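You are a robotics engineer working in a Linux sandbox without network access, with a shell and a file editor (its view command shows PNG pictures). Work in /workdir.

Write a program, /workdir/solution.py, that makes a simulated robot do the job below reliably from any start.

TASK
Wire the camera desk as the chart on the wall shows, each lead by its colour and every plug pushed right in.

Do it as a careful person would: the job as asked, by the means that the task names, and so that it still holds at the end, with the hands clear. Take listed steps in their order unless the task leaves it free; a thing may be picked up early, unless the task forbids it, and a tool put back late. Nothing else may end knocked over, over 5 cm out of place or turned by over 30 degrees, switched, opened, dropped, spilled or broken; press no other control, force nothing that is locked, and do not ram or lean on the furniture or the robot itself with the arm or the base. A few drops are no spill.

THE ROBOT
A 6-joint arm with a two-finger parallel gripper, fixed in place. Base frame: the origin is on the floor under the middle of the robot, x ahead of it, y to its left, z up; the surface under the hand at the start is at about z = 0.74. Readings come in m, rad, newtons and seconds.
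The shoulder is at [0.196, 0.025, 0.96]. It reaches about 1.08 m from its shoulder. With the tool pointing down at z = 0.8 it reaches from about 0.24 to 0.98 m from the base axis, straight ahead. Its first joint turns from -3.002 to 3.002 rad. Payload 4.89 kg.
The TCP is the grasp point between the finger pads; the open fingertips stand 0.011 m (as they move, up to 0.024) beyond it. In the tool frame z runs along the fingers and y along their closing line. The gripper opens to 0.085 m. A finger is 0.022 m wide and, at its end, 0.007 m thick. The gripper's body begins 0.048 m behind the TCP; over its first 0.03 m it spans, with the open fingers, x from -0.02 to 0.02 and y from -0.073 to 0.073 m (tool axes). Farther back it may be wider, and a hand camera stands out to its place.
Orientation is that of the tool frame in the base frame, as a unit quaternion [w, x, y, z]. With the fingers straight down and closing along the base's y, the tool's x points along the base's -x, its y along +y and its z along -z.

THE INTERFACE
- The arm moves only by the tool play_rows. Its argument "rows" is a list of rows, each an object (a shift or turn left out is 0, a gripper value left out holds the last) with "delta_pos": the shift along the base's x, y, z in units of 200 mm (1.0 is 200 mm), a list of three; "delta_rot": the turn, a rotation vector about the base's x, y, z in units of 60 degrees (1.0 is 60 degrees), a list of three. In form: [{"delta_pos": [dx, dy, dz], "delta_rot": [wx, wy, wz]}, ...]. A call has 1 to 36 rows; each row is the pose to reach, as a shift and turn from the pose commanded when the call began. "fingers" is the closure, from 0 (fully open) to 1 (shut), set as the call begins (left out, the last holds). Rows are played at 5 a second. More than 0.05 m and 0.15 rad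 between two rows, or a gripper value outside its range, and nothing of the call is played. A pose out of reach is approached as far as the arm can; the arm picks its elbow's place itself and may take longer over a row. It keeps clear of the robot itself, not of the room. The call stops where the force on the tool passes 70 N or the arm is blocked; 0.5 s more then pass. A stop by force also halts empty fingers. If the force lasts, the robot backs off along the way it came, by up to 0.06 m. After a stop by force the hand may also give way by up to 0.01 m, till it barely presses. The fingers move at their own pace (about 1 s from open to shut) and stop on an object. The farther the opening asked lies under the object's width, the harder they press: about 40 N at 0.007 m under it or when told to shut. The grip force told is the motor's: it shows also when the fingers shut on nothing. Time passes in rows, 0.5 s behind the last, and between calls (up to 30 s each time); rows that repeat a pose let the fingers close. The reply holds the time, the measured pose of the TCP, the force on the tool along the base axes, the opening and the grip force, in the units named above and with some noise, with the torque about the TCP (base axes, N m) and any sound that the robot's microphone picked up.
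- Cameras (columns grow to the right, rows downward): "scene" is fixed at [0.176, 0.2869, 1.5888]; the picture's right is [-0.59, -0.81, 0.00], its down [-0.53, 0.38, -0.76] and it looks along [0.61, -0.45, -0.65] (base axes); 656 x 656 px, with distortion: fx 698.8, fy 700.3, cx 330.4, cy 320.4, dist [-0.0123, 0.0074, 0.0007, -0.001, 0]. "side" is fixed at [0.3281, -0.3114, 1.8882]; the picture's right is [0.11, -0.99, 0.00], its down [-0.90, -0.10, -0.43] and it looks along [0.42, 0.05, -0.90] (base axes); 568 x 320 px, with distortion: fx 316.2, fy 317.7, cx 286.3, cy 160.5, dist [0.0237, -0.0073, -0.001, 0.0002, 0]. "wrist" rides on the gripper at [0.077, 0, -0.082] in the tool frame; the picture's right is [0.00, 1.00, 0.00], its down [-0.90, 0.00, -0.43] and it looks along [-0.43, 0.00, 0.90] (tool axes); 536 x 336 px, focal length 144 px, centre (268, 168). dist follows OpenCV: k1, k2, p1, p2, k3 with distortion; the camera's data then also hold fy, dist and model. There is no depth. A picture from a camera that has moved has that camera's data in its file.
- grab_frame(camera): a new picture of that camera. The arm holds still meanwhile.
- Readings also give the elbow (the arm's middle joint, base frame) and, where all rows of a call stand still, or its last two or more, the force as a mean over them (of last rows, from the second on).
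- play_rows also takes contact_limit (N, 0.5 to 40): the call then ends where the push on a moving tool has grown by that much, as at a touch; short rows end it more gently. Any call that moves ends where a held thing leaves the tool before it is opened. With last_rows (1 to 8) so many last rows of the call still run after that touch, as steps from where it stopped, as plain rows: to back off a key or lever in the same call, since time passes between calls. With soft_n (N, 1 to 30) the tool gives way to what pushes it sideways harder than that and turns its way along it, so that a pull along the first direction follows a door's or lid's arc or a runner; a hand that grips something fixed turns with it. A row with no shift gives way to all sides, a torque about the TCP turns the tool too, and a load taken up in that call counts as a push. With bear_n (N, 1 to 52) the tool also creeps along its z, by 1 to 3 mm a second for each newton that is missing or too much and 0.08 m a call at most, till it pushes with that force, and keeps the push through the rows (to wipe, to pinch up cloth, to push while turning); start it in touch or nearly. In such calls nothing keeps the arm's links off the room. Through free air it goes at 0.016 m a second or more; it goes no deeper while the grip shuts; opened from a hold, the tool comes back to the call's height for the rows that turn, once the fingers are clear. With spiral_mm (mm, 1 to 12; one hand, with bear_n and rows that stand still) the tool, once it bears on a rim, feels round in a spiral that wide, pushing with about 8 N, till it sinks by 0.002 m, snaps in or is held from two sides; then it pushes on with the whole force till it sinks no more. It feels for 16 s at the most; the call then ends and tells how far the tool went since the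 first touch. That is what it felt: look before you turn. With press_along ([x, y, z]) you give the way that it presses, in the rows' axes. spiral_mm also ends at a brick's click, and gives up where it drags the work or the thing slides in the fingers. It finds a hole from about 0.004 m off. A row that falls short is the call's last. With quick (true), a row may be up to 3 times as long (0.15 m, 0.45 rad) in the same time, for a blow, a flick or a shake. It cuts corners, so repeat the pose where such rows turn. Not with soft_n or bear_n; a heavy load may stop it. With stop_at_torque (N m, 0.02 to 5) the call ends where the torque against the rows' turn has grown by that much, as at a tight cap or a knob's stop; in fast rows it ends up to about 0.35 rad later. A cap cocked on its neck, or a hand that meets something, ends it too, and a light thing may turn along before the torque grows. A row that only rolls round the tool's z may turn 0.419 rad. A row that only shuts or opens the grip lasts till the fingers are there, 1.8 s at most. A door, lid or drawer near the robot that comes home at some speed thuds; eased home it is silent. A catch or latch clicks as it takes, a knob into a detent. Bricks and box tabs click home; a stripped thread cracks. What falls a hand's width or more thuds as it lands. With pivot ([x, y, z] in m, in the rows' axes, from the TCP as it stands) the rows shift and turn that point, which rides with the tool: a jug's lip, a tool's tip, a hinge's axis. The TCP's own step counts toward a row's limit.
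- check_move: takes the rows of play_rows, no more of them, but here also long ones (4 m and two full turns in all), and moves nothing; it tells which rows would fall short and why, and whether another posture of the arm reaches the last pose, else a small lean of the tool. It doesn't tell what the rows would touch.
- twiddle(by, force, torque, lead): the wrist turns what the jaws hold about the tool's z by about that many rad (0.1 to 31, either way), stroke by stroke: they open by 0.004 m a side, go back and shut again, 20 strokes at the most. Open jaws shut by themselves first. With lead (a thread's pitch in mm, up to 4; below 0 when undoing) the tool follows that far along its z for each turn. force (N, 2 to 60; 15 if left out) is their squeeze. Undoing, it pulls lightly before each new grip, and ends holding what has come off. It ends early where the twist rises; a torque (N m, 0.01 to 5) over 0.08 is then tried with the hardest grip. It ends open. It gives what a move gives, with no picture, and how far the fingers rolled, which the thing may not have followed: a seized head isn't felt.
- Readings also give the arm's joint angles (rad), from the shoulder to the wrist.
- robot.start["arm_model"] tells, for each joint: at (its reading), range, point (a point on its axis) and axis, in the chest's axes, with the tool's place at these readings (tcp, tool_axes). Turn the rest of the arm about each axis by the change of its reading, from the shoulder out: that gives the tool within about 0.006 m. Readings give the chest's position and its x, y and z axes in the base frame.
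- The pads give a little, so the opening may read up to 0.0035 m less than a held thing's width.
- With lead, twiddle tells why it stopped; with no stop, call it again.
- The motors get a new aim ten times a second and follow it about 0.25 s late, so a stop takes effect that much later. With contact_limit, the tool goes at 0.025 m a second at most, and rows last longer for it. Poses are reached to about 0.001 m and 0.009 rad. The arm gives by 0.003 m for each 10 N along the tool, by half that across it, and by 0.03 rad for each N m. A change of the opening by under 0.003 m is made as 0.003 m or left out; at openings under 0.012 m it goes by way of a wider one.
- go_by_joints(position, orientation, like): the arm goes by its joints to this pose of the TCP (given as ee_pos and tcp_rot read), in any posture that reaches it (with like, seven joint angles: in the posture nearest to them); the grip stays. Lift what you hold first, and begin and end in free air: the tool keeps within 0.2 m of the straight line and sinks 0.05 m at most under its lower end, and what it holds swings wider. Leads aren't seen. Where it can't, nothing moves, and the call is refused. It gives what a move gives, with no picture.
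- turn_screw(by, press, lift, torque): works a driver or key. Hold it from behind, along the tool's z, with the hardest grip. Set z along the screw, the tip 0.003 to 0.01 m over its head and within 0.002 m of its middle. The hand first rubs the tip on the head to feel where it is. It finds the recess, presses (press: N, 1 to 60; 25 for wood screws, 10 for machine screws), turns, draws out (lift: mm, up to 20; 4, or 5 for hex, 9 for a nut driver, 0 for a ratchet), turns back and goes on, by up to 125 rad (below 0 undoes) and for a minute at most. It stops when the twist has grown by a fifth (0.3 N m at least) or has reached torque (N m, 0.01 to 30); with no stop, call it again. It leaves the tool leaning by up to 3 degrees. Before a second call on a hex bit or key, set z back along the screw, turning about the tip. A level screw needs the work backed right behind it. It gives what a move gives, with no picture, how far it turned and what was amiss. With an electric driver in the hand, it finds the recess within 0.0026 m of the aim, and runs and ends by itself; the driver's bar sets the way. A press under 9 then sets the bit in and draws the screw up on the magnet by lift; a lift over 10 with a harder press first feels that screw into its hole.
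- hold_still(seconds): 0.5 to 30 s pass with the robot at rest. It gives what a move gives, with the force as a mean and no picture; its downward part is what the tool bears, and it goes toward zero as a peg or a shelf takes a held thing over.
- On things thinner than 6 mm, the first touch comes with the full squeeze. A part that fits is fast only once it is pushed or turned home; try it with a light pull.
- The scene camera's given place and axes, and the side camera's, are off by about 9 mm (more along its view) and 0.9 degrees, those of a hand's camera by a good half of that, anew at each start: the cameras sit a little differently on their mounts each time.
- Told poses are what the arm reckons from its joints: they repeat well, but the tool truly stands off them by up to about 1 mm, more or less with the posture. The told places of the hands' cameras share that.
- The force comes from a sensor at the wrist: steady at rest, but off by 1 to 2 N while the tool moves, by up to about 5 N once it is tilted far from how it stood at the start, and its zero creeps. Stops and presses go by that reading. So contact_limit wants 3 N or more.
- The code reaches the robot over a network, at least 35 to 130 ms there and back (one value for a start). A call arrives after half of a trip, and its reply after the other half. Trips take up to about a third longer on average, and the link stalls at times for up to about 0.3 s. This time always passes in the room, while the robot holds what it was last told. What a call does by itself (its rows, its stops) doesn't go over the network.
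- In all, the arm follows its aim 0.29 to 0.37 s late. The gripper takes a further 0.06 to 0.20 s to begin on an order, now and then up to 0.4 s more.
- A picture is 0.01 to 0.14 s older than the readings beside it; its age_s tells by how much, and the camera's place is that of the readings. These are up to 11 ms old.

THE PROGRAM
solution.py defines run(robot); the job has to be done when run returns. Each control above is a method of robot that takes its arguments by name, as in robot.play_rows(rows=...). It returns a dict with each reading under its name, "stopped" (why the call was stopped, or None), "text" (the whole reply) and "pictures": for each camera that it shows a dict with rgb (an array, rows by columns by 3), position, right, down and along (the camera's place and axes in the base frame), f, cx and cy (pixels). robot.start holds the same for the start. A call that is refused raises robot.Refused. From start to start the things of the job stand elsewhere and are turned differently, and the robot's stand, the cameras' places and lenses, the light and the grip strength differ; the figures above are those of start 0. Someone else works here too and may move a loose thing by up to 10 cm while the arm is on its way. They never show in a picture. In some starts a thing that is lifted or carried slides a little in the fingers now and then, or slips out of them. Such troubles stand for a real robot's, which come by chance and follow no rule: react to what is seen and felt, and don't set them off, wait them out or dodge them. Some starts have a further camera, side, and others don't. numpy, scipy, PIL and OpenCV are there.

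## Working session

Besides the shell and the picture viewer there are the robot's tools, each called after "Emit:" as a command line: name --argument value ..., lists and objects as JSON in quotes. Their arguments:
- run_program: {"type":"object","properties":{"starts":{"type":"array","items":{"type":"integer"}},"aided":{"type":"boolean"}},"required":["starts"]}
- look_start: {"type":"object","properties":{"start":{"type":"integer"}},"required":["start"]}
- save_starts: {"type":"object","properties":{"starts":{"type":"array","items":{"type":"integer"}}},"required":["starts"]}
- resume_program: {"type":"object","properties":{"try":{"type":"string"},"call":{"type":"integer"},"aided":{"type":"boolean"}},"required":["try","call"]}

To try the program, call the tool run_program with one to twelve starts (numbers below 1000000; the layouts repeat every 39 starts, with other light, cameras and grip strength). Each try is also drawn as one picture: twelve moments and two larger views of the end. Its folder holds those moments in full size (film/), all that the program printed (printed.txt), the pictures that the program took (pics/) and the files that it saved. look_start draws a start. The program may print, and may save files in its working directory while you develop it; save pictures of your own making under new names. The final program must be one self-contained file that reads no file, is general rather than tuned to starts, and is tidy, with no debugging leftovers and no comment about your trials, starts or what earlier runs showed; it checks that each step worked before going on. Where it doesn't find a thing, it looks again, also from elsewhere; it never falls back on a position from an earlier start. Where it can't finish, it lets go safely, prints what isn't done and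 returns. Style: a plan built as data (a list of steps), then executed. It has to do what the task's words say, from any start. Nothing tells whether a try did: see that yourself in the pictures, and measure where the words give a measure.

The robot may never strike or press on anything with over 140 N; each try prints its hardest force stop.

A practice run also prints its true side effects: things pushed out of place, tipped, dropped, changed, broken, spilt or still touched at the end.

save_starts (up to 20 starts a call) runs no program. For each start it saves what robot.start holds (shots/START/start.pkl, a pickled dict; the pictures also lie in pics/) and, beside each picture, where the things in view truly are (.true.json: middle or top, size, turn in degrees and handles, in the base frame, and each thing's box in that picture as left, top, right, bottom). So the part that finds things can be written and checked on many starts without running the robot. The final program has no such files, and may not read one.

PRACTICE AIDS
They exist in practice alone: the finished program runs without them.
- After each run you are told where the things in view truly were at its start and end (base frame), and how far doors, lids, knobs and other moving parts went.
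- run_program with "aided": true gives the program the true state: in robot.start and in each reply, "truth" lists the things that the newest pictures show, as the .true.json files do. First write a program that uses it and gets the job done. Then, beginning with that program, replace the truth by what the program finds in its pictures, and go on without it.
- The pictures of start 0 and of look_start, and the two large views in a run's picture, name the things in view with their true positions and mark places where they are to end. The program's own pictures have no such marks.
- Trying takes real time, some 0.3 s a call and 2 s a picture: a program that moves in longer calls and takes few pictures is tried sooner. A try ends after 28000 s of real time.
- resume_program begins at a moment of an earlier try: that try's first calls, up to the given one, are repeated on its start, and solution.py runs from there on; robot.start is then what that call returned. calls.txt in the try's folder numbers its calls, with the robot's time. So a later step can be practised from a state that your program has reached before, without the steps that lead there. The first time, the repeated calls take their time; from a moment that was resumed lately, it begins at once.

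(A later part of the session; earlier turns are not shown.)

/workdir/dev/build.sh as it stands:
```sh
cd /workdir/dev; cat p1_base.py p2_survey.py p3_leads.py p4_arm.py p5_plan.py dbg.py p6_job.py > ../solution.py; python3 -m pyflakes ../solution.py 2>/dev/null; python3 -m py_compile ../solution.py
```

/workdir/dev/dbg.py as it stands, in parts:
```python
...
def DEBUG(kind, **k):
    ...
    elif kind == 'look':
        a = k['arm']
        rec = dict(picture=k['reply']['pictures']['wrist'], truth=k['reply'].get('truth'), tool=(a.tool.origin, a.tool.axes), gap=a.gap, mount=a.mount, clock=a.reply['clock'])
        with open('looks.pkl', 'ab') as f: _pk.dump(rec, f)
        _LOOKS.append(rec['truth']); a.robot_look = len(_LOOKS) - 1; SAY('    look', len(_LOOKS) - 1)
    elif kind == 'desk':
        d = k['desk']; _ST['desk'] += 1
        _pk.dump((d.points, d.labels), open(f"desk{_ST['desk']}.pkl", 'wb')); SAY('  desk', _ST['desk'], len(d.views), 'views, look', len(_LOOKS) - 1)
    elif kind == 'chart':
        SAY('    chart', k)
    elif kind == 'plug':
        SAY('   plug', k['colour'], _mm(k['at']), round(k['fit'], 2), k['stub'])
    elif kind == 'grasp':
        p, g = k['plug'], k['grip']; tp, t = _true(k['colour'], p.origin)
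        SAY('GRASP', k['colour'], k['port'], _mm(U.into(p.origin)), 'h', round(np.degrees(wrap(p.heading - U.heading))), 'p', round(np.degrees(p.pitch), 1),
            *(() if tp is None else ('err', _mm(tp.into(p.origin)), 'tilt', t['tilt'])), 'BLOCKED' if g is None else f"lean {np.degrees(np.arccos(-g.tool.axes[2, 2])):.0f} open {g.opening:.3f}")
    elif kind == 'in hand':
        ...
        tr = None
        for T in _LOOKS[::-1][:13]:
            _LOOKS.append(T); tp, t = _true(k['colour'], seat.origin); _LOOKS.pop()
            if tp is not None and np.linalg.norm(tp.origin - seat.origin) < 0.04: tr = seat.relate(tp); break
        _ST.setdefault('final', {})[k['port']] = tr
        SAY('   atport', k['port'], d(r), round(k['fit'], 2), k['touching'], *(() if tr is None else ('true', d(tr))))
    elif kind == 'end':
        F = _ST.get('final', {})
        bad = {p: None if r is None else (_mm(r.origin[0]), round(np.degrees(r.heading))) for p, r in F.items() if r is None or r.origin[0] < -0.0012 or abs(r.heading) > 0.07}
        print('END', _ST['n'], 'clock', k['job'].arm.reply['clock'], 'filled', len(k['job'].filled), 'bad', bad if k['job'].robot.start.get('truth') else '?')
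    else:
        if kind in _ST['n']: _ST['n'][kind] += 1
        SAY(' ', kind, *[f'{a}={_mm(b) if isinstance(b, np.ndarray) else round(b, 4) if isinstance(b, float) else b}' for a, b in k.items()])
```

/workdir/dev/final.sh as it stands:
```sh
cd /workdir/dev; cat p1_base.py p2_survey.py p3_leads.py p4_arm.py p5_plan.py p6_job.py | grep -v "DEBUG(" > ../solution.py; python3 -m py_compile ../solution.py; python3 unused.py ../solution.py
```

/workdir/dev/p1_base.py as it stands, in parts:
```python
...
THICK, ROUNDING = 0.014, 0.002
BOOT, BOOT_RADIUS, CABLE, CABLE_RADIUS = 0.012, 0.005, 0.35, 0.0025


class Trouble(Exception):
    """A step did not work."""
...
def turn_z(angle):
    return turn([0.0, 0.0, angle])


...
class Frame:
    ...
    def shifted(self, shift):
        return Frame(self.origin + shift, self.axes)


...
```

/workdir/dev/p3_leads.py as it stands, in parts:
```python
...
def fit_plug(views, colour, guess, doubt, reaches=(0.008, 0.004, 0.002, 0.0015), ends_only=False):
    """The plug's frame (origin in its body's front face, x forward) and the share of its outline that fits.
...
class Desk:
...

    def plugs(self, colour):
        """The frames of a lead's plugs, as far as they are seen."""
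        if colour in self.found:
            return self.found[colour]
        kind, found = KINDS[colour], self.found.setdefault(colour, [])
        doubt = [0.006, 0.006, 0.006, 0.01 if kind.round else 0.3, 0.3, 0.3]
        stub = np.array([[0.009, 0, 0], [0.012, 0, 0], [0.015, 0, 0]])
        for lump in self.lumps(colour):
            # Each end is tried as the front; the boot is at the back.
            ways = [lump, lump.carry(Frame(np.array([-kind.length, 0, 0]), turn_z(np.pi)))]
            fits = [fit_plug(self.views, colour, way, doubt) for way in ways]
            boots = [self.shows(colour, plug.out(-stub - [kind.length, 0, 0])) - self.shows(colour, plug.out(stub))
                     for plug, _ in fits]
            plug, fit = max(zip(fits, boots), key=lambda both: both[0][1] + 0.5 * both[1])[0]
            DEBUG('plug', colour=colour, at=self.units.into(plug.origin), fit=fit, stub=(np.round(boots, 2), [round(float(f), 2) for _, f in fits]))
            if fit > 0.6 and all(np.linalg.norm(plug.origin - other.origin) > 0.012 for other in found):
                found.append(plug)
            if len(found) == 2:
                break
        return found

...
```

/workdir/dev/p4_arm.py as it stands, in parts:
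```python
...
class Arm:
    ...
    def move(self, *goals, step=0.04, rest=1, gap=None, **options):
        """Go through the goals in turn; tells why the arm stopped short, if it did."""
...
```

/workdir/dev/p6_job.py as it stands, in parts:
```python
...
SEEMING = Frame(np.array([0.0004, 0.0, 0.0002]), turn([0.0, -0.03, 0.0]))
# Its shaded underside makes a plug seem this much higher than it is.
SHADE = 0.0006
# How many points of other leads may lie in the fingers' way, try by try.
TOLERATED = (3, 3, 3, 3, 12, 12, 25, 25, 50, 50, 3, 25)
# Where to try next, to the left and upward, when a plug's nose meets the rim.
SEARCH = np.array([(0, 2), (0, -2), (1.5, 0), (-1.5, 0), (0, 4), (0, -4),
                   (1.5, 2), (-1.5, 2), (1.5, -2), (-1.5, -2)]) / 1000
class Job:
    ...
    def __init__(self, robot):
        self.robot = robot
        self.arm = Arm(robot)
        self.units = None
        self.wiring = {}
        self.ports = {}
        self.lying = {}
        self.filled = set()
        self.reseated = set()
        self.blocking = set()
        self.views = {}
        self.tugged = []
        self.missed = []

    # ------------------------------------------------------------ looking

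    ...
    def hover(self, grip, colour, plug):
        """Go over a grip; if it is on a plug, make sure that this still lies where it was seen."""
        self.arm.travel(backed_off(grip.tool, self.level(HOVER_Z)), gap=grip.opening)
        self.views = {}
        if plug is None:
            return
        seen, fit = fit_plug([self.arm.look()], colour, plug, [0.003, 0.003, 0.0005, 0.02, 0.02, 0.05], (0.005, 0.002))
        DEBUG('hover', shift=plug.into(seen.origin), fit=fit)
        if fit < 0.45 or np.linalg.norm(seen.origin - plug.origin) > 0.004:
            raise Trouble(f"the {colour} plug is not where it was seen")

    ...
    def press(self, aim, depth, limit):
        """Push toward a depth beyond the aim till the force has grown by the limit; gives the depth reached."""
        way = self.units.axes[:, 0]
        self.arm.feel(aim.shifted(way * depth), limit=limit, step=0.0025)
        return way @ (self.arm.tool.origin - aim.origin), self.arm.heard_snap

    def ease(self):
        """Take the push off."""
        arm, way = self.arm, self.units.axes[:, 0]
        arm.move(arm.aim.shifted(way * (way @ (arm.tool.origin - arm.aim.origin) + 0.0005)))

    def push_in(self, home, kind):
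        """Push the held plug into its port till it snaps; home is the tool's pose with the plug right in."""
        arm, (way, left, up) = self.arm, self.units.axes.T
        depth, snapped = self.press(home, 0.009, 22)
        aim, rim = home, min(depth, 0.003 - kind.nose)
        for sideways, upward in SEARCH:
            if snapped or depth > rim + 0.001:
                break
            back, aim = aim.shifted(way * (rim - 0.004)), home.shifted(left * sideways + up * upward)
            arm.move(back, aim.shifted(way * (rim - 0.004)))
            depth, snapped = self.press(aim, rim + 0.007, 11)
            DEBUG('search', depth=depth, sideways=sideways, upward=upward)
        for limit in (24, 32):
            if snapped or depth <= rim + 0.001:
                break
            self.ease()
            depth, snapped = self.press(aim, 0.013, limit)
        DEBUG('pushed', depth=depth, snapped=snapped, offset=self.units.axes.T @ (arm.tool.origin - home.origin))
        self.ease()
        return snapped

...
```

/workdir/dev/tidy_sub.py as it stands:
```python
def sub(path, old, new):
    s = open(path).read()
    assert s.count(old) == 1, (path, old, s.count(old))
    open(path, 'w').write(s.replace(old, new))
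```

```bash
cd /workdir/dev; cat > e1.py <<'EOF'
from tidy_sub import sub
sub('p3_leads.py', '''            plug, fit = max(zip(fits, boots), key=lambda both: both[0][1] + 0.5 * both[1])[0]
''', '''            plug, fit = self.flattened(colour, *max(zip(fits, boots), key=lambda both: both[0][1] + 0.5 * both[1])[0])
''')
sub('p3_leads.py', '''    def plugs(self, colour):
''', '''    def flattened(self, colour, plug, fit):
        """Dark sides can make a plug seem tipped or raised; it is taken to lie flat unless that fits worse."""
        flat_z = self.units.origin[2] + THICK / 2 + SHADE
        if -0.12 < plug.pitch < 0.05 and abs(plug.roll) < 0.1 and plug.origin[2] < flat_z + 0.0026:
            return plug, fit
        guess = Frame(np.r_[plug.origin[:2], flat_z], turn_z(plug.heading))
        flat, flat_fit = fit_plug(self.views, colour, guess, [0.006, 0.006, 0.0002, 0.002, 0.002, 0.3])
        return (flat, flat_fit) if flat_fit > fit - 0.03 else (plug, fit)

    def plugs(self, colour):
''')
sub('p6_job.py', '''# Its shaded underside makes a plug seem this much higher than it is.
SHADE = 0.0006
''', '')
sub('p1_base.py', '''BOOT, BOOT_RADIUS, CABLE, CABLE_RADIUS = 0.012, 0.005, 0.35, 0.0025
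''', '''BOOT, BOOT_RADIUS, CABLE, CABLE_RADIUS = 0.012, 0.005, 0.35, 0.0025
# Its shaded underside makes a plug seem this much higher than it is.
SHADE = 0.0006
''')
sub('p6_job.py', '''        self.missed = []
''', '''        self.missed = []
        self.doubted = []
''')
sub('p6_job.py', '''        if plug is None:
            return
        seen, fit''', '''        # A plug that was doubted and then found at the same place again does lie there.
        if plug is None or any(np.linalg.norm(plug.origin - place) < 0.003 for place in self.doubted):
            return
        seen, fit''')
sub('p6_job.py', '''            raise Trouble(f"the {colour} plug is not where it was seen")''', '''            self.doubted.append(plug.origin)
            raise Trouble(f"the {colour} plug is not where it was seen")''')
EOF
python3 e1.py; bash final.sh; bash build.sh; cat log.sh
```

```text
unused def run
undefined set()
grep -v "^    " /workdir/runs/$1/debug.txt | grep -vE "^   plug|hover|  desk|atport|^mount" | sed -E 's/ err \[[^]]*\] tilt [0-9]+//; s/ p -?0.0//' | awk '/^GRASP/{if(l)print l; l=$0; next} /hand seen|pushed|slid|search|  tug|TROUBLE/{sub(/^ +/,""); if(/hand seen/&&!ENVIRON["H"])next; gsub(/hand seen /,""); l=l" | "$0; next} {if(l)print l; l=""; print} END{print l}' | sed -E 's/ +/ /g; s/GRASP //; s/switcher //; s/pushed depth=/D/; s/snapped=True.*\]//; s/offset=//; s/\[ /[/g; s/ \]/]/g; s/ fit / f/g; s/ true / T/g; s/ open 0.0/ o/; s/ lean / L/; s/ tilt / t/; s/colour=//; s/ahead=False //; s/ahead=True/AHEAD/; s/search depth=/S/g; s/ sideways=[^ ]* upward=[^ ]*//g; s/what=//; s/(\.[0-9]) /\1 /g' | cut -c1-${2:-230}
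```

Emit:
run_program --starts '[200,201,202,211,227]' --aided true

```text
start 200: the program ran to its end; ended at 628 s after 424 calls; force stops 0; side effects: none; picture: runs/017_start200/film.png
truly, at the start (base frame, m): red lead middle [0.689, 0.057, 0.743]; red plug middle [0.795, 0.103, 0.747], turned -85.0 degrees; red plug middle [0.801, 0.029, 0.747], turned -85.0 degrees; blue lead middle [0.672, -0.207, 0.745]; blue plug middle [0.741, -0.112, 0.747], turned -54.0 degrees; blue plug middle [0.781, -0.175, 0.747], turned -56.0 degrees; yellow lead middle [0.61, -0.272, 0.743]; yellow plug middle [0.7, -0.198, 0.747], turned -70.0 degrees; yellow plug middle [0.725, -0.27, 0.747], turned -70.0 degrees; green lead middle [0.627, -0.454, 0.743]; green plug middle [0.719, -0.369, 0.747], turned -65.0 degrees; green plug middle [0.751, -0.437, 0.747], turned -65.0 degrees; purple lead middle [0.693, -0.605, 0.743]; purple plug middle [0.801, -0.564, 0.747], turned -88.0 degrees; purple plug middle [0.804, -0.639, 0.747], turned -88.0 degrees
truly, at the end (base frame, m): red lead middle [0.721, -0.025, 0.763]; red plug middle [0.826, 0.065, 0.78], turned -90.0 degrees; red plug middle [0.825, -0.115, 0.78], turned -90.0 degrees; blue lead middle [0.719, -0.099, 0.76]; blue plug middle [0.825, -0.03, 0.78], turned -90.0 degrees; blue plug middle [0.825, -0.168, 0.78], turned -90.0 degrees; yellow lead middle [0.723, -0.315, 0.76]; yellow plug middle [0.825, -0.22, 0.78], turned -90.0 degrees; yellow plug middle [0.825, -0.41, 0.78], turned -90.0 degrees; green lead middle [0.729, -0.39, 0.763]; green plug middle [0.836, -0.273, 0.78], turned -90.0 degrees; green plug middle [0.836, -0.505, 0.78], turned -90.0 degrees; purple lead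 middle [0.737, -0.463, 0.768]; purple plug middle [0.825, -0.326, 0.78], turned -90.0 degrees; purple plug middle [0.825, -0.6, 0.78], turned -91.0 degrees
END {'tug': 2, 'TROUBLE': 0, 'search': 0, 'slid': 0} clock 627.5 filled 10 bad {}

start 201: the program ran to its end; ended at 981 s after 644 calls; force stops 0; side effects: none; picture: runs/017_start201/film.png
truly, at the start (base frame, m): red lead middle [0.558, 0.041, 0.745]; red plug middle [0.658, 0.099, 0.747], turned -79.0 degrees; red plug middle [0.673, 0.025, 0.747], turned -79.0 degrees; blue lead middle [0.514, -0.051, 0.744]; blue plug middle [0.631, -0.038, 0.748], turned -102.0 degrees; blue plug middle [0.609, -0.117, 0.747], turned -106.0 degrees; yellow lead middle [0.563, -0.162, 0.743]; yellow plug middle [0.686, -0.148, 0.747], turned -114.0 degrees; yellow plug middle [0.656, -0.217, 0.747], turned -114.0 degrees; green lead middle [0.552, -0.383, 0.743]; green plug middle [0.658, -0.316, 0.747], turned -74.0 degrees; green plug middle [0.678, -0.388, 0.747], turned -75.0 degrees; purple lead middle [0.6, -0.494, 0.743]; purple plug middle [0.716, -0.484, 0.747], turned -103.0 degrees; purple plug middle [0.698, -0.557, 0.747], turned -104.0 degrees
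truly, at the end (base frame, m): red lead middle [0.622, 0.025, 0.76]; red plug middle [0.725, 0.115, 0.78], turned -89.0 degrees; red plug middle [0.725, -0.065, 0.78], turned -90.0 degrees; blue lead middle [0.639, -0.039, 0.766]; blue plug middle [0.725, -0.118, 0.78], turned -90.0 degrees; blue plug middle [0.725, 0.02, 0.78], turned -89.0 degrees; yellow lead middle [0.631, -0.294, 0.763]; yellow plug middle [0.725, -0.171, 0.78], turned -89.0 degrees; yellow plug middle [0.726, -0.36, 0.78], turned -90.0 degrees; green lead middle [0.628, -0.337, 0.761]; green plug middle [0.736, -0.223, 0.78], turned -90.0 degrees; green plug middle [0.736, -0.455, 0.78], turned -91.0 degrees; purple lead middle [0.636, -0.411, 0.767]; purple plug middle [0.725, -0.275, 0.78], turned -90.0 degrees; purple plug middle [0.725, -0.55, 0.78], turned -92.0 degrees
purple lead, switcher RECORD: the plug did not go in; looking again
END {'tug': 5, 'TROUBLE': 1, 'search': 10, 'slid': 0} clock 980.9 filled 10 bad {'OVERHEAD out': (np.float64(-1.4), 1), 'switcher CAM 1': (np.float64(-1.5), 0), 'HOB CAM out': (np.float64(-1.5), 1), 'switcher CAM 2': (np.float64(-1.5), 0), 'switcher MONITOR': (np.float64(-1.4), 1), 'switcher RECORD': (np.float64(-1.3), 0)}

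start 202: the program ran to its end; ended at 647 s after 416 calls; force stops 0; side effects: none; picture: runs/017_start202/film.png
truly, at the start (base frame, m): red lead middle [0.51, -0.041, 0.743]; red plug middle [0.624, -0.019, 0.747], turned -98.0 degrees; red plug middle [0.613, -0.093, 0.747], turned -98.0 degrees; blue lead middle [0.612, -0.046, 0.751]; blue plug middle [0.723, -0.008, 0.747], turned -90.0 degrees; blue plug middle [0.723, -0.083, 0.747], turned -90.0 degrees; yellow lead middle [0.642, -0.217, 0.743]; yellow plug middle [0.732, -0.144, 0.747], turned -70.0 degrees; yellow plug middle [0.758, -0.215, 0.747], turned -70.0 degrees; green lead middle [0.625, -0.459, 0.743]; green plug middle [0.725, -0.404, 0.747], turned -64.0 degrees; green plug middle [0.757, -0.471, 0.747], turned -64.0 degrees; purple lead middle [0.511, -0.596, 0.743]; purple plug middle [0.598, -0.519, 0.747], turned -67.0 degrees; purple plug middle [0.627, -0.588, 0.747], turned -67.0 degrees
truly, at the end (base frame, m): red lead middle [0.671, -0.025, 0.763]; red plug middle [0.775, 0.065, 0.78], turned -90.0 degrees; red plug middle [0.775, -0.115, 0.78], turned -90.0 degrees; blue lead middle [0.667, -0.101, 0.763]; blue plug middle [0.775, -0.03, 0.78], turned -90.0 degrees; blue plug middle [0.775, -0.168, 0.78], turned -90.0 degrees; yellow lead middle [0.673, -0.316, 0.76]; yellow plug middle [0.775, -0.221, 0.78], turned -89.0 degrees; yellow plug middle [0.775, -0.41, 0.78], turned -90.0 degrees; green lead middle [0.681, -0.379, 0.761]; green plug middle [0.786, -0.273, 0.78], turned -90.0 degrees; green plug middle [0.786, -0.505, 0.78], turned -90.0 degrees; purple lead middle [0.686, -0.462, 0.767]; purple plug middle [0.775, -0.326, 0.78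], turned -89.0 degrees; purple plug middle [0.775, -0.6, 0.78], turned -92.0 degrees
END {'tug': 1, 'TROUBLE': 0, 'search': 0, 'slid': 0} clock 647.3 filled 10 bad {}

start 211: the program ran to its end; ended at 662 s after 441 calls; force stops 0; side effects: none; picture: runs/017_start211/film.png
truly, at the start (base frame, m): red lead middle [0.656, 0.132, 0.743]; red plug middle [0.77, 0.113, 0.747], turned -118.0 degrees; red plug middle [0.735, 0.047, 0.747], turned -118.0 degrees; blue lead middle [0.634, -0.124, 0.743]; blue plug middle [0.725, -0.053, 0.747], turned -71.0 degrees; blue plug middle [0.75, -0.124, 0.747], turned -71.0 degrees; yellow lead middle [0.656, -0.275, 0.743]; yellow plug middle [0.766, -0.241, 0.747], turned -92.0 degrees; yellow plug middle [0.764, -0.316, 0.747], turned -92.0 degrees; green lead middle [0.543, -0.297, 0.744]; green plug middle [0.668, -0.275, 0.747], turned -97.0 degrees; green plug middle [0.657, -0.35, 0.747], turned -98.0 degrees; purple lead middle [0.657, -0.517, 0.743]; purple plug middle [0.773, -0.519, 0.747], turned -110.0 degrees; purple plug middle [0.748, -0.59, 0.747], turned -110.0 degrees
truly, at the end (base frame, m): red lead middle [0.721, -0.025, 0.763]; red plug middle [0.826, 0.065, 0.78], turned -90.0 degrees; red plug middle [0.825, -0.115, 0.78], turned -90.0 degrees; blue lead middle [0.719, -0.099, 0.759]; blue plug middle [0.825, -0.031, 0.78], turned -90.0 degrees; blue plug middle [0.825, -0.168, 0.779], turned -90.0 degrees; yellow lead middle [0.723, -0.315, 0.759]; yellow plug middle [0.825, -0.221, 0.779], turned -90.0 degrees; yellow plug middle [0.825, -0.41, 0.78], turned -91.0 degrees; green lead middle [0.729, -0.389, 0.763]; green plug middle [0.836, -0.273, 0.78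], turned -90.0 degrees; green plug middle [0.836, -0.505, 0.78], turned -90.0 degrees; purple lead middle [0.737, -0.463, 0.767]; purple plug middle [0.825, -0.326, 0.78], turned -89.0 degrees; purple plug middle [0.825, -0.6, 0.78], turned -91.0 degrees
END {'tug': 3, 'TROUBLE': 0, 'search': 2, 'slid': 0} clock 662.0 filled 10 bad {'switcher CAM 1': (np.float64(-1.5), 0), 'HOB CAM out': (np.float64(-1.7), 0), 'switcher CAM 2': (np.float64(-1.5), 0), 'switcher MONITOR': (np.float64(-1.4), 0), 'MONITOR in': (np.float64(-1.2), -1)}

start 227: the program ran to its end; ended at 809 s after 536 calls; force stops 0; side effects: none; picture: runs/017_start227/film.png
truly, at the start (base frame, m): red lead middle [0.668, 0.127, 0.743]; red plug middle [0.784, 0.137, 0.747], turned -104.0 degrees; red plug middle [0.765, 0.064, 0.747], turned -104.0 degrees; blue lead middle [0.552, -0.111, 0.743]; blue plug middle [0.661, -0.071, 0.747], turned -89.0 degrees; blue plug middle [0.663, -0.146, 0.747], turned -88.0 degrees; yellow lead middle [0.579, -0.276, 0.747]; yellow plug middle [0.683, -0.222, 0.747], turned -82.0 degrees; yellow plug middle [0.69, -0.294, 0.747], turned -81.0 degrees; green lead middle [0.606, -0.383, 0.745]; green plug middle [0.722, -0.339, 0.747], turned -88.0 degrees; green plug middle [0.729, -0.412, 0.747], turned -84.0 degrees; purple lead middle [0.599, -0.547, 0.743]; purple plug middle [0.7, -0.491, 0.747], turned -79.0 degrees; purple plug middle [0.714, -0.564, 0.747], turned -79.0 degrees
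truly, at the end (base frame, m): red lead middle [0.671, -0.025, 0.763]; red plug middle [0.775, 0.065, 0.78], turned -90.0 degrees; red plug middle [0.775, -0.115, 0.78], turned -90.0 degrees; blue lead middle [0.669, -0.098, 0.76]; blue plug middle [0.775, -0.03, 0.78], turned -90.0 degrees; blue plug middle [0.775, -0.168, 0.78], turned -90.0 degrees; yellow lead middle [0.681, -0.34, 0.761]; yellow plug middle [0.775, -0.221, 0.78], turned -89.0 degrees; yellow plug middle [0.775, -0.41, 0.78], turned -89.0 degrees; green lead middle [0.691, -0.391, 0.77]; green plug middle [0.786, -0.505, 0.78], turned -91.0 degrees; green plug middle [0.786, -0.273, 0.78], turned -89.0 degrees; purple lead middle [0.687, -0.458, 0.78]; purple plug middle [0.775, -0.325, 0.78], turned -90.0 degrees; purple plug middle [0.775, -0.6, 0.779], turned -91.0 degrees
red lead, switcher CAM 1: the plug slipped out; looking again
green lead, COOK MIC out: something lay under the fingers; looking again
END {'tug': 6, 'TROUBLE': 2, 'search': 0, 'slid': 0} clock 809.5 filled 10 bad {}
```

```bash
cd /workdir/dev; H=1 bash log.sh 017_start201 420; H=1 bash log.sh 017_start211 330; head -3 ../runs/017_start201/debug.txt ../runs/017_start211/debug.txt | grep mount; grep -h mount ../runs/017_start*/debug.txt
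```

```text
 plan cost=2.6664 order=R2 B1 R1 Y1 G1 P1 G2 Y2 B2 P2
red CAM 1 [-52. 198.9 7.] h 12 L15 o34 | [-0.1 -0. -0.1] 0.6 f0.92 T[-2. -0.6 -1.] -0.0 | [0.8 -0. 0.2] 1.6 f0.92 T[-1.4 -0.9 -1.1] -0.6 | D0.0006 
blue HOB CAM out [-74.8 49.9 7.] h -26 BLOCKED
 plan cost=2.9772 order=R1 Y1 G1 P1 G2 Y2 B1 B2 P2
red OVERHEAD out [-59.6 277.7 7.] h 32 L15 o34 | [0.5 -0. -0.8] -0.3 f0.92 T[-1.9 -0. -1.] -0.0 | [1.2 -0. -0.1] 2.8 f0.92 T[-2.1 -0.3 -0.1] 0.3 | D0.0005 
yellow MONITOR [-39.8 14.9 7.] h -23 L15 o34 | tug blue AHEAD spot=[-166.3 68.2 6.] width=0.005 shift=[-64. 113.1 0.]
yellow MONITOR [-39.8 14.9 7.] h -22 L15 o34 | [-0. 0. -0.4] 0.6 f0.92 T[-1.6 -0.7 -1.] 0.0 | [0.9 -0. 0.6] 2.0 f0.88 T[-1.7 -1. -0.7] -0.2 | D0.0011 
green MIC [-76.7 -144.4 7.] h 16 L15 o27
 plan cost=2.6133 order=B2 B1 Y2 G1 P1 G2 P2
blue CAM 2 [-137.6 81.4 6.] h -69 p -4.6 L15 o34 | [0.6 -0. -0.6] -0.6 f0.92 T[-0.5 -1.4 0.1] 1.6 | [1.3 -0. 1.] 4.0 f0.93 T[-1.3 -0.8 0.6] 2.3 | D0.0003 
blue HOB CAM out [-221.3 -23.6 7.] h -87 L15 o34
 plan cost=1.9474 order=Y2 B1 G1 P1 G2 P2
yellow MONITOR in [-35.8 -65.8 7.] h -6 L15 o34 | tug green AHEAD spot=[-92.1 -148.8 7.] width=0.014 shift=[16.3 11.7 0.]
yellow MONITOR in [-35.8 -65.8 7.] h -6 L15 o34 | [0. 0. -0.4] 0.5 f0.92 T[-1.6 -0.3 -1.] -0.0 | [0.7 -0. -0.] 1.8 f0.92 T[-2.2 0.1 -0.5] -0.6 | D0.0011 
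blue HOB CAM out [-221.3 -23.3 7.] h -87 L15 o34 | [1.3 0. -1.7] -2.5 f0.88 T[0.5 -1.2 -1.] -0.0 | [0.4 0. 1.3] 4.0 f0.92 T[-1.4 -1.2 1.] 2.5 | D-0.0001 
green MIC [-60.4 -133.8 7.] h 16 L15 o27 | [-1.1 -0. 1.2] 2.4 f0.87 T[-1.7 0.2 -1.] -0.0 | [0.2 -0. 0.1] 0.0 f0.86 T[-0.7 -0.7 -2.6] -2.7 | D0.0013 
purple RECORD [-9.3 -317.6 9.] h -12 p 3.7 L16 o34 | [0.4 0. -2.] -1.9 f0.92 T[-1.6 0.4 -2.8] -3.7 | [1.6 0. -1.1] -0.7 f0.92 T[-1.5 0.2 -1.2] -2.1 | S-0.0058 | S-0.0084 | S-0.0058 | S-0.0082 | S-0.0081 | S-0.0086 | S-0.0071 | S-0.0082 | S-0.0083 | S-0.0079 | D-0.0079 snapped=False [-7.9 -1.4 -1.9] | TROUBLE the plug did not go in
purple RECORD [-10.5 -314.5 8.3] h -8 p 2.9 L15 o34 | [0. -0. -0.8] -0.2 f0.93 T[-2.1 0.4 -2.2] -2.9 | [1.5 0. -1.9] 0.3 f0.92 T[-2.2 -0.2 -0.7] -1.9 | D0.0013 
green COOK MIC out [-53. -218.9 7.] h -33 BLOCKED
 plan cost=2.239 order=P2 G2
purple RECORDER in [-47.7 -320.1 7.] h -44 L15 o34 | [0.5 -0. -1.2] -1.0 f0.85 T[-1.2 -0.7 -1.] 0.0 | [1.1 -0. 1.3] 3.0 f0.92 T[-2.1 -0.2 1.] 1.1 | D0.0012 
green COOK MIC out [-53. -218.8 7.] h -32 BLOCKED | tug green spot=[-186.3 -152.5 2.8] width=0.005 shift=[-5.8 19.1 0.]
green COOK MIC out [-61.2 -208.2 7.] h -40 BLOCKED | tug green spot=[-104.2 -172.6 6.] width=0.005 shift=[-119. -52.3 0.]
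green COOK MIC out [-89.9 -222.4 7.] h -43 BLOCKED | tug green spot=[-95.7 -216.9 7.] width=0.014 shift=[25.5 -24. 0.]
green COOK MIC out [-65.5 -244.5 7.] h -38 L15 o27 | [-0.6 -0. 0.7] 1.3 f0.87 T[-1.6 -0.8 -1.] -0.0 | [-0.3 -0. 1.5] 2.5 f0.78 T[-1.2 0. -1.] -1.3 | D0.0015 
yellow RESEAT MONITOR in [-0.6 -190.2 40.2] h -6 p -1.3 L15 o34 | pushed snapped=False [0.6 -0. 0.7]
purple RECORD [-72. -142.2 7.2] h 54 p -8.5 L16 o34 | [0.9 -0. -0.1] -0.8 f0.86 T[0.2 0.5 -0.5] 0.6 | [1. -0. 0.4] 2.9 f0.92 T[-1.4 -0.6 -0.8] 1.7 | D0.0002 
 plan cost=2.9612 order=B1 B2 R2 R1 Y1 G2 Y2 P1 G1 P2
blue HOB CAM out [-101.8 172.3 7.] h 19 L15 o34 | [0.5 -0. -0.6] -0.3 f0.92 T[-0.7 0.8 0.6] -0.0 | [-0.1 -0. 0.1] 0.7 f0.92 T[-0.9 0. 0.5] 0.1 | D-0.0005 
blue CAM 2 [-62.5 92.3 7.] h -17 L15 o34 | [0.4 -0. -0.4] -0.1 f0.92 T[-0.7 0.1 0.6] -0.0 | [-0.3 -0. 0.8] 3.5 f0.92 T[-0.9 0.4 1.2] 3.0 | D-0.0004 
red CAM 1 [-93.6 259.3 7.] h -28 L15 o34 | [0.2 -0. -0.9] -0.3 f0.88 T[-1.4 -0.3 0.6] 0.0 | [-0.1 -0. 0.7] 2.0 f0.92 T[-1.7 -0.2 0.9] 0.2 | D-0.0003 
red OVERHEAD out [-56.1 318.1 7.] h 46 L15 o34 | [0.6 -0. -0.9] -0.8 f0.83 T[0.7 0.6 0.6] -0.0 | [0.5 -0. 0.7] 2.0 f0.88 T[-0.2 -0.4 1.2] 0.9 | D-0.0011 
yellow MONITOR [-59.3 -21.2 7.] h -2 L15 o34 | tug green AHEAD spot=[-184. -54.1 7.] width=0.014 shift=[34.1 8. 0.]
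yellow MONITOR [-59.4 -21.2 7.] h -2 L15 o34 | [-0. -0. -0.5] 0.2 f0.88 T[-1. 0.7 0.6] 0.0 | [-0.8 -0. 2.] 4.5 f0.83 T[-0.7 0.2 2.1] 3.8 | D0.0 
green COOK MIC out [-176.4 -135. 7.] h -20 L15 o27
 plan cost=2.184 order=G1 Y2 P1 G2 P2
green MIC [-133.1 -48.7 7.] h -16 L15 o27 | [-0.2 -0. 0.3] 0.7 f0.85 T[-0.9 0.1 0.4] -2.0 | [-0.1 -0. 1.1] 1.8 f0.8 T[-1.4 0.2 0.5] 0.4 | D0.0005 
yellow MONITOR in [-55.1 -103.6 7.] h -19 L15 o34 | tug green AHEAD spot=[-161.1 -172.2 7.] width=0.014 shift=[-14.6 -13.7 0.]
yellow MONITOR in [-55.1 -103.5 7.] h -19 L15 o34 | [0.5 -0. -0.2] -0.0 f0.83 T[-0.1 0.3 0.6] -0.0 | [0.3 -0. 0.] 2.2 f0.92 T[-0.2 -0. 0.4] -0.2 | D-0.0002 
purple RECORD [-53.5 -304.2 7.] h -19 L15 o34 | tug green AHEAD spot=[-167.5 -188.7 7.] width=0.014 shift=[91. -41.5 0.]
purple RECORD [-53.5 -304.2 7.] h -19 L15 o34 | [0.4 -0. -0.2] 0.3 f0.92 T[-0.2 0.1 0.6] -0.0 | [0.3 -0. 0.6] 3.7 f0.92 T[-0.1 1.1 1.7] 3.5 | D-0.0005 
green COOK MIC out [-64.6 -238. 7.] h -42 L15 o27 | [-0.9 -0.1 0.7] 1.9 f0.87 T[-1.8 -0.1 0.6] 0.0 | [0.3 -0. 0.2] 0.5 f0.87 T[-0.5 0.6 0.2] -1.9 | D0.001 
purple RECORDER in [-89.3 -329. 7.] h -58 L30 o34 | [0.7 -0. -0.8] -1.3 f0.84 T[-0.2 0.1 0.6] -0.0 | [0.7 -0. 1.1] 2.9 f0.87 T[-0.7 0.4 1.1] 1.1 | S-0.0089 | S-0.0058 | D-0.0002 
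mount [ 0.9 -0.5  3.9  4.4  1.8  3.3] units [ 0.841  -0.22    0.7401] -0.03 [3 5 6 6 5 6 7 6 5 3]
mount [-0.1  0.5  3.1  0.3 -5.2  0.5] units [ 0.7429 -0.1699  0.741 ] -0.04 [3 6 6 6 5 6 7 7 5 3]
mount [  0.   -1.2 -12.5  -5.5  -7.3   2.8] units [ 0.7918 -0.219   0.7415] 0.02 [4 6 7 6 7 5 7 7 6 4]
mount [ 0.1 -1.7 -7.1 -1.2  0.8  2.1] units [ 0.8429 -0.2211  0.7394] -0.09 [4 6 7 6 7 7 7 7 6 3]
mount [ -2.3   3.6  -6.8  -4.6 -17.5   4.5] units [ 0.7918 -0.2196  0.7424] -0.01 [4 6 7 6 6 6 7 6 5 2]
```

```bash
cd /workdir/dev; awk '/GRASP purple switcher RECORD/{c++} c==1' ../runs/017_start201/debug.txt | cut -c1-200 | sed -n 1,48p; grep -h -B3 -A12 "search depth=-0.0089" ../runs/017_start211/debug.txt | cut -c1-200
```

```text
GRASP purple switcher RECORD [  -9.3 -317.6    9. ] h -12 p 3.7 err [1.2 0.5 3. ] tilt 90 lean 16 open 0.034
    t525.1 at [ -48.3 -298.7   95.6] err [-0.4  0.2  0.6] [-5. -5.  2.] F [0.3, -1.0, -0.4] gap 0.034 fin=0.60 
    look 145
  hover shift=[-0.2 -0.2 -0.3] fit=0.898
    t529.8 at [ -31.7 -309.6   29.8] err [0.6 0.5 0. ] [2. 3. 2.] F [0.2, -1.0, -0.1] gap 0.034 con=6.00 
    t531.3 at [ -31.7 -309.6   30. ] err [0.6 0.5 0.2] [2. 3. 2.] F [0.2, -0.9, 0.7] gap 0.0216 fin=0.89 ['mean force: [0.16, -0.95, 0.46]']
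    look 146
  hand seen [ 0.4  0.  -2. ] -1.9 fit 0.92 true [-1.6  0.4 -2.8] -3.7
    t539.4 at [ -50.4 -190.2   93.2] err [-0.6 -0.4 -0.1] [-4.  4. -5.] F [0.2, -1.3, -0.8] gap 0.0216 con=8.00 
    t545.2 at [ -40.3 -106.4   63.7] err [-0.1 -0.9  0.1] [ 2.  1. -3.] F [0.1, -0.6, -0.4] gap 0.0216 con=8.00 
    look 147
  hand seen [ 1.6  0.  -1.1] -0.7 fit 0.92 true [-1.5  0.2 -1.2] -2.1
    t546.4 at [ -40.4 -104.9   63.7] err [-0.2  0.6  0.1] [ 2.  1. -3.] F [0.2, -0.4, -0.2] gap 0.0216  
    t549.0 at [ -27.8 -104.9   64.5] err [-14.6   0.7   0.9] [-8.  9. -0.] F [-2.9, -1.5, 0.9] gap 0.0211 con=22.00 ['stopped in row 10: TOUCH']
    t550.4 at [ -32.  -105.8   63.6] err [ 0.2 -0.3 -2. ] [  6. -13.  -1.] F [0.1, -0.5, -0.8] gap 0.0211  
    t552.0 at [ -28.  -105.6   64.2] err [-6.8 -0.1 -1.4] [ 6. -3. -1.] F [-1.6, -0.3, -0.9] gap 0.0211 con=11.00 ['stopped in row 5: TOUCH']
  search depth=-0.0058 sideways=0.0 upward=0.002
    t553.3 at [ -31.8 -105.5   61.5] err [ 0.4  0.  -0.1] [  0. -11.  -1.] F [0.1, -0.7, -0.5] gap 0.0211  
    t554.8 at [ -30.6 -105.4   61.6] err [-9.4  0.1  0. ] [ 2. -1. -1.] F [-0.8, -0.9, -0.5] gap 0.0211 con=11.00 ['stopped in row 4: TOUCH']
  search depth=-0.0084 sideways=0.0 upward=-0.002
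    t556.1 at [ -32.  -104.1   63.4] err [ 0.2 -0.1 -0.2] [-4. -7. -2.] F [0.0, -1.3, -0.5] gap 0.0211  
    t557.8 at [ -28.  -105.1   64.3] err [-6.8 -1.1  0.7] [-8.  3. -2.] F [-1.9, -1.1, -1.2] gap 0.0211 con=11.00 ['stopped in row 5: TOUCH']
  search depth=-0.0058 sideways=0.0015 upward=0.0
    t559.1 at [ -31.7 -105.5   63. ] err [ 0.5  1.5 -0.6] [  2. -11.   1.] F [0.0, -0.6, -0.8] gap 0.0211  
    t560.2 at [ -30.4 -106.    63.5] err [-9.2  1.  -0.1] [  2. -15.   1.] F [0.1, -0.7, 1.8] gap 0.0211 con=11.00 ['stopped in row 3: TOUCH']
  search depth=-0.0082 sideways=-0.0015 upward=0.0
    t561.6 at [ -32.3 -105.6   67. ] err [-0.1 -0.1 -0.6] [4. 7. 1.] F [-0.4, -1.1, -1.0] gap 0.0211  
    t563.1 at [ -30.3 -105.6   67.3] err [-9.1 -0.1 -0.3] [ 4. 15. -1.] F [-0.7, -1.5, -0.6] gap 0.0211 con=11.00 ['stopped in row 5: TOUCH']
  search depth=-0.0081 sideways=0.0 upward=0.004
    t564.4 at [ -31.8 -105.3   59.3] err [ 0.4  0.2 -0.3] [ -2. -13.   0.] F [0.3, -0.5, 0.2] gap 0.0211  
    t565.8 at [ -30.8 -105.    59.1] err [-9.6  0.5 -0.5] [ -2. -11.   0.] F [-1.1, -0.2, -0.8] gap 0.0211 con=11.00 ['stopped in row 4: TOUCH']
  search depth=-0.0086 sideways=0.0 upward=-0.004
    t567.2 at [ -31.9 -104.2   65.8] err [ 0.3 -0.2  0.2] [ 1. -1.  9.] F [0.0, -0.8, -1.3] gap 0.0211  
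    t568.6 at [ -29.3 -104.8   64.8] err [-8.1 -0.8 -0.8] [2. 7. 5.] F [-0.9, -1.4, -0.3] gap 0.0211 con=11.00 ['stopped in row 4: TOUCH']
  search depth=-0.0071 sideways=0.0015 upward=0.002
    t569.9 at [ -31.8 -106.8   66.7] err [0.4 0.2 1.1] [ 2. -5. -3.] F [0.1, -0.3, -0.6] gap 0.0211  
    t571.4 at [ -30.4 -106.4   67. ] err [-9.2  0.6  1.4] [-2. -3. -2.] F [-1.0, -0.9, -1.2] gap 0.0211 con=11.00 ['stopped in row 5: TOUCH']
  search depth=-0.0082 sideways=-0.0015 upward=0.002
    t572.8 at [ -31.6 -104.4   61.3] err [ 0.6 -0.4 -0.3] [-2. -5. -2.] F [0.4, -1.1, -0.3] gap 0.0211  
    t574.1 at [ -30.5 -104.1   61.3] err [-9.3 -0.1 -0.3] [-2. -3. -2.] F [-1.6, -1.1, -1.1] gap 0.0211 con=11.00 ['stopped in row 4: TOUCH']
  search depth=-0.0083 sideways=0.0015 upward=-0.002
    t575.5 at [ -31.7 -107.1   61.7] err [ 0.5 -0.1  0.1] [-2. -5. -2.] F [0.3, -0.7, -0.3] gap 0.0211  
    t576.9 at [ -30.1 -106.9   61.7] err [-8.9  0.1  0.1] [-2.  7. -2.] F [-1.3, -0.8, -0.9] gap 0.0211 con=11.00 ['stopped in row 4: TOUCH']
  search depth=-0.0079 sideways=-0.0015 upward=-0.002
  pushed depth=-0.0079 snapped=False offset=[-7.9 -1.4 -1.9]
    t578.0 at [ -30.3 -107.2   61.6] err [-0.7 -0.3 -0.1] [  4. -10.  -2.] F [-3.1, 0.3, -0.5] gap 0.0211  
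    t586.0 at [ -48.5 -234.5   92.8] err [-0.1 -0.  -0.4] [  3. -13.   1.] F [0.1, -0.8, -0.8] gap 0.0211 con=12.00 
    t592.3 at [ -31.9 -309.9   32.9] err [-0.2 -0.3  2.9] [-6. -7.  8.] F [-1.3, 0.7, 6.4] gap 0.0211 con=12.00 
    t616.9 at [ -42.8 -381.1   61.1] err [-17.8  -0.6  -0.4] [ 4.  7. -6.] F [-2.0, -0.2, 0.5] gap 0.0207 con=22.00 ['stopped in row 9: TOUCH']
    t618.2 at [ -45.9 -379.7   63.4] err [ 0.9  0.7 -0.1] [ 2. -3.  2.] F [0.2, -0.9, 0.1] gap 0.0207  
    t619.9 at [ -42.9 -380.6   63.6] err [-7.1 -0.1  0.1] [2. 1. 2.] F [-0.6, -0.4, 0.3] gap 0.0207 con=11.00 ['stopped in row 5: TOUCH']
  search depth=-0.0089 sideways=0.0 upward=0.002
    t621.2 at [ -46.6 -380.    60.3] err [0.2 0.4 0.8] [-2. -3.  3.] F [-0.4, -0.9, 0.4] gap 0.0207  
    t623.0 at [ -39.8 -379.9   60.6] err [-4.   0.6  1.1] [-1. -3.  5.] F [0.6, -0.1, 0.6] gap 0.0207 con=11.00 ['stopped in row 6: TOUCH']
  search depth=-0.0058 sideways=0.0 upward=-0.002
    t624.1 at [ -39.8 -379.8   60.6] err [-0.5  0.1  0. ] [ 1.  2. -2.] F [0.0, -0.4, 1.0] gap 0.0207  
    t626.3 at [ -34.2 -379.8   60.9] err [-13.2   0.7   1.4] [1. 7. 6.] F [-4.2, 2.6, 2.7] gap 0.0207 con=24.00 ['heard: snap', 'stopped in row 8: TOUCH']
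  pushed depth=-0.0002 snapped=True offset=[-0.2  0.7 -0.6]
    t627.4 at [ -34.1 -379.7   61. ] err [-0.4  0.1  0.1] [0. 0. 0.] F [-6.1, 2.0, 2.9] gap 0.0207  
    t629.5 at [ -34.2 -379.7   61. ] err [-0.5  0.1  0.1] [-3. -0. -3.] F [-0.8, -1.0, 0.3] gap 0.0287 fin=0.66 ['mean force: [-0.72, -0.81, 0.4]']
    t632.0 at [ -52.5 -379.9   93.8] err [ 1.  -0.2 -1.2] [ -1.  -2. -11.] F [-0.1, -1.1, 0.3] gap 0.0287 con=8.00 
    t634.0 at [-146.7 -456.   150. ] err [-0.6 -0.1  0. ] [ 2. -7.  2.] F [-0.1, -0.5, 0.7] gap 0.0843 fin=0.01 
    look 159
    t635.5 at [-189.7 -439.7  169.4] err [ 0.3  0.3 -0.6] [-2.  5.  3.] F [0.2, -0.7, 0.5] gap 0.0843 fin=0.01 
```

```bash
cd /workdir/dev; for r in $(ls -d ../runs/01[0-57]_* | xargs -n1 basename); do [ -f ../runs/$r/debug.txt ] && H=1 bash log.sh $r 600 | grep -E "\| S-|snapped=False \[" | sed -E "s/^/$r /; s/\[[^]]*\] h -?[0-9]+//" | cut -c1-330; done; python3 - <<'EOF'
import glob,re
from collections import Counter
C=Counter()
for f in glob.glob('/workdir/runs/01[2-57]_*/debug.txt'):
    seq=[]
    for l in open(f):
        if l.startswith('GRASP'): col=l.split()[1]; seq=[]
        m=re.search(r'con=(22|24|32|11)\.00',l)
        if m: seq.append(m[1]+('s' if 'snap' in l else ''))
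        if 'pushed depth' in l and seq: C[col,' '.join(seq)]+=1
for k,v in sorted(C.items()): print(v,k)
EOF
```

```text
011_start26 purple RECORDER in  L15 o34 | [1.2 0. -1.2] -2.0 f0.85 T[1.3 -0.2 -0.4] -0.0 | [-0.9 0. 2.9] 3.8 f0.88 T[-0.4 -0.8 1.4] 2.0 | slid by=[-0.8 0. 2.2] pitch=1.8011 | S-0.0068 | D-0.0016 
011_start26 blue RESEAT CAM 2  p 5.5 L15 o34 | D0.0018 snapped=False [1.8 -0.3 0.8]
011_start6 blue HOB CAM out  L15 o34 | [2.1 0. -1.] -3.2 f0.84 T[2. 0.5 1.8] -3.0 | [-4. 0. 2.3] 6.8 f0.85 T[-0. -0.5 0.9] 7.2 | slid by=[-3.9 0. 1.8] pitch=4.7611 | S-0.014 | S-0.014 | S-0.014 | S-0.0137 | S-0.0108 | D-0.0009 
011_start6 blue CAM 2  L25 o34 | [1.5 0. -0.5] -2.6 f0.85 T[2. 1.1 1.7] -0.0 | [-1. 0. 4.5] 8.8 f0.85 T[0.2 0. 2.9] 3.9 | slid by=[-0.9 0. 3.8] pitch=6.7869 | S-0.0116 | S-0.011 | S-0.0113 | S-0.0111 | S-0.0074 | D-0.0023 
011_start6 purple RECORDER in  L15 o34 | [1.2 -0. -1.7] -2.4 f0.88 T[2. 0.3 1.7] 0.0 | [-0.6 0. 4.2] 5.2 f0.88 T[0.3 -0.9 3.8] 2.7 | slid by=[-0.5 0. 3.5] pitch=3.1985 | S-0.0069 | D-0.002 
011_start6 yellow RESEAT MONITOR  p -1.8 L15 o34 | D-0.0003 snapped=False [-0.3 -0.3 1.3]
012_start49 blue RESEAT CAM 2  p 5.4 L15 o34 | D0.0004 snapped=False [0.4 -0.1 -0.2]
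012_start55 green MIC  L15 o27 | [0.4 -0. -0.] -0.1 f0.69 T[-0.4 -0.3 -0.8] -1.0 | [0.5 -0. 1.7] 3.8 f0.88 T[0.4 -0.6 -0.8] -1.1 | slid by=[0.5 -0. 1.5] pitch=2.6866 | S-0.0218 | D0.0009 
012_start55 purple RESEAT RECORD  p 5.1 L15 o34 | D-0.0002 snapped=False [-0.2 0.4 2.]
013_start109 yellow MONITOR in  L15 o34 | [0.8 0. -0.2] -0.9 f0.84 T[1.4 -0.4 0.9] -0.0 | [-2. 0. -0.4] 3.8 f0.71 T[2.1 -0.6 -1.3] 10.1 | S-0.0091 | S-0.01 | S-0.0114 | S-0.0117 | S-0.0115 | S-0.0116 | S-0.0089 | S-0.0089 | S-0.0093 | S-0.0113 | D-0.0113 snapped=False [-11.3 -0.4 -3.3] | TROUBLE the plug did not go in
013_start109 purple RECORDER in  L15 o34 | [0.9 0. 0.6] -0.1 f0.8 T[2. -1. 0.9] -0.0 | [-0.9 -0. 0.7] 2.8 f0.91 T[0.1 -0.3 1.6] 4.4 | S-0.0104 | S-0.0064 | S-0.0098 | S-0.0099 | S-0.0098 | S-0.0099 | S-0.0099 | S-0.01 | S-0.01 | S-0.0091 | D-0.0091 snapped=False [-9.1 -1.5 -1.9] | TROUBLE the plug did not go in
013_start96 blue CAM 2  p 4.1 L45 o28 | [0.7 0. -0.8] -2.4 f0.54 T[0.3 -0.3 -2.8] -4.1 | [0.8 0. -0.9] -1.2 f0.79 T[-0. -0.4 -1.6] -1.9 | S-0.0052 | D-0.0004 
014_start125 red OVERHEAD out  p 3.2 L15 o34 | [0.2 0. -1.] -0.7 f0.88 T[-0.1 0.6 -2.3] -3.2 | [1.4 -0. -1.6] -0.6 f0.92 T[0.2 0.2 -1.3] -2.5 | S-0.0043 | D0.0002 
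015_start115 blue HOB CAM out  L15 o34 | [0.6 0. 0.1] -0.3 f0.8 T[0.9 1.5 -0.7] 0.0 | [-1.1 0. 1.4] 2.8 f0.92 T[0.1 1.9 0.4] 4.5 | S-0.0092 | S-0.0055 | D-0.0003 
015_start115 blue RESEAT HOB CAM out  p 5.7 L15 o34 | D-0.0004 snapped=False [-0.4 -0.2 1.]
015_start124 purple RECORDER in  L15 o34 | [1. 0. -2.] -2.6 f0.86 T[0.1 0.5 0.] -0.0 | [0.4 -0. 1.2] 2.9 f0.88 T[-0.4 0. 2.4] 2.5 | S-0.0091 | S-0.0054 | D0.0004 
015_start138 purple RECORDER in  L35 o34 | [1.3 -0. -0.1] -1.2 f0.89 T[-0.1 0.4 -1.] 0.0 | [0.6 -0. -0.2] 1.6 f0.89 T[-1.3 -0.3 -1.3] 1.3 | S-0.0081 | S-0.005 | D0.0008 
017_start201 purple RECORD  p 3.7 L16 o34 | [0.4 0. -2.] -1.9 f0.92 T[-1.6 0.4 -2.8] -3.7 | [1.6 0. -1.1] -0.7 f0.92 T[-1.5 0.2 -1.2] -2.1 | S-0.0058 | S-0.0084 | S-0.0058 | S-0.0082 | S-0.0081 | S-0.0086 | S-0.0071 | S-0.0082 | S-0.0083 | S-0.0079 | D-0.0079 snapped=False [-7.9 -1.4 -1.9] | TROUBLE the plug did not go in
017_start201 yellow RESEAT MONITOR in  p -1.3 L15 o34 | pushed snapped=False [0.6 -0. 0.7]
017_start211 purple RECORDER in  L30 o34 | [0.7 -0. -0.8] -1.3 f0.84 T[-0.2 0.1 0.6] -0.0 | [0.7 -0. 1.1] 2.9 f0.87 T[-0.7 0.4 1.1] 1.1 | S-0.0089 | S-0.0058 | D-0.0002 
1 ('blue', '22 11 11 24s')
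1 ('blue', '22 11 24s')
78 ('blue', '22s')
1 ('green', '22 11 24s')
3 ('green', '22 24s')
76 ('green', '22s')
2 ('purple', '22 11 11 11 11 11 11 11 11 11 11')
3 ('purple', '22 11 11 24s')
78 ('purple', '22s')
1 ('red', '22 11 24s')
79 ('red', '22s')
1 ('yellow', '22 11 11 11 11 11 11 11 11 11 11')
1 ('yellow', '22 24 32s')
1 ('yellow', '22 24s')
78 ('yellow', '22s')
```

```bash
cd /workdir/dev; cat > e2.py <<'EOF'
from tidy_sub import sub
s=open('p6_job.py').read()
a=s.index("        depth, snapped = self.press(home, 0.009, 22)"); b=s.index("        DEBUG('pushed', depth=depth")
s=s[:a]+'''        aim, rim = home, 0.001 - kind.nose
        for tried, (sideways, upward) in enumerate(SEARCH):
            if tried:
                clear = way * (min(rim, -kind.nose) - 0.003)
                back, aim = aim.shifted(clear), home.shifted(left * sideways + up * upward)
                arm.move(back, aim.shifted(clear))
            depth, snapped = self.press(aim, rim + 0.007, 11) if tried else self.press(aim, 0.009, 22)
            DEBUG('search' if not snapped else 'first', depth=depth, sideways=sideways, upward=upward)
            # A nose that has got past the rim only wants a firmer push.
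            entered = depth > rim + 0.001
            for limit in (24, 32):
                if entered and not snapped:
                    self.ease()
                    depth, snapped = self.press(aim, 0.013, limit)
            if snapped:
                break
            rim = min(depth, 0.003 - kind.nose if entered else rim)
'''+s[b:]
open('p6_job.py','w').write(s)
sub('p6_job.py','''# Where to try next, to the left and upward, when a plug's nose meets the rim.
SEARCH = np.array([(0, 2), (0, -2), (1.5, 0), (-1.5, 0), (0, 4), (0, -4),''','''# Where to try in turn, to the left and upward, while a plug's nose meets the rim.
SEARCH = np.array([(0, 0), (0, 2), (0, -2), (1.5, 0), (-1.5, 0), (0, 4), (0, -4),''')
sub('dbg.py',"    elif kind == 'chart':","    elif kind == 'first':\n        pass\n    elif kind == 'chart':")
sub('dbg.py',"r.origin[0] < -0.0012","r.origin[0] < -0.002")
EOF
python3 e2.py; bash final.sh; bash build.sh; sed -n '/def push_in/,/return snapped/p' p6_job.py
```

```text
unused def run
undefined set()
    def push_in(self, home, kind):
        """Push the held plug into its port till it snaps; home is the tool's pose with the plug right in."""
        arm, (way, left, up) = self.arm, self.units.axes.T
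        aim, rim = home, 0.001 - kind.nose
        for tried, (sideways, upward) in enumerate(SEARCH):
            if tried:
                clear = way * (min(rim, -kind.nose) - 0.003)
                back, aim = aim.shifted(clear), home.shifted(left * sideways + up * upward)
                arm.move(back, aim.shifted(clear))
            depth, snapped = self.press(aim, rim + 0.007, 11) if tried else self.press(aim, 0.009, 22)
            DEBUG('search' if not snapped else 'first', depth=depth, sideways=sideways, upward=upward)
            # A nose that has got past the rim only wants a firmer push.
            entered = depth > rim + 0.001
            for limit in (24, 32):
                if entered and not snapped:
                    self.ease()
                    depth, snapped = self.press(aim, 0.013, limit)
            if snapped:
                break
            rim = min(depth, 0.003 - kind.nose if entered else rim)
        DEBUG('pushed', depth=depth, snapped=snapped, offset=self.units.axes.T @ (arm.tool.origin - home.origin))
        self.ease()
        return snapped
```

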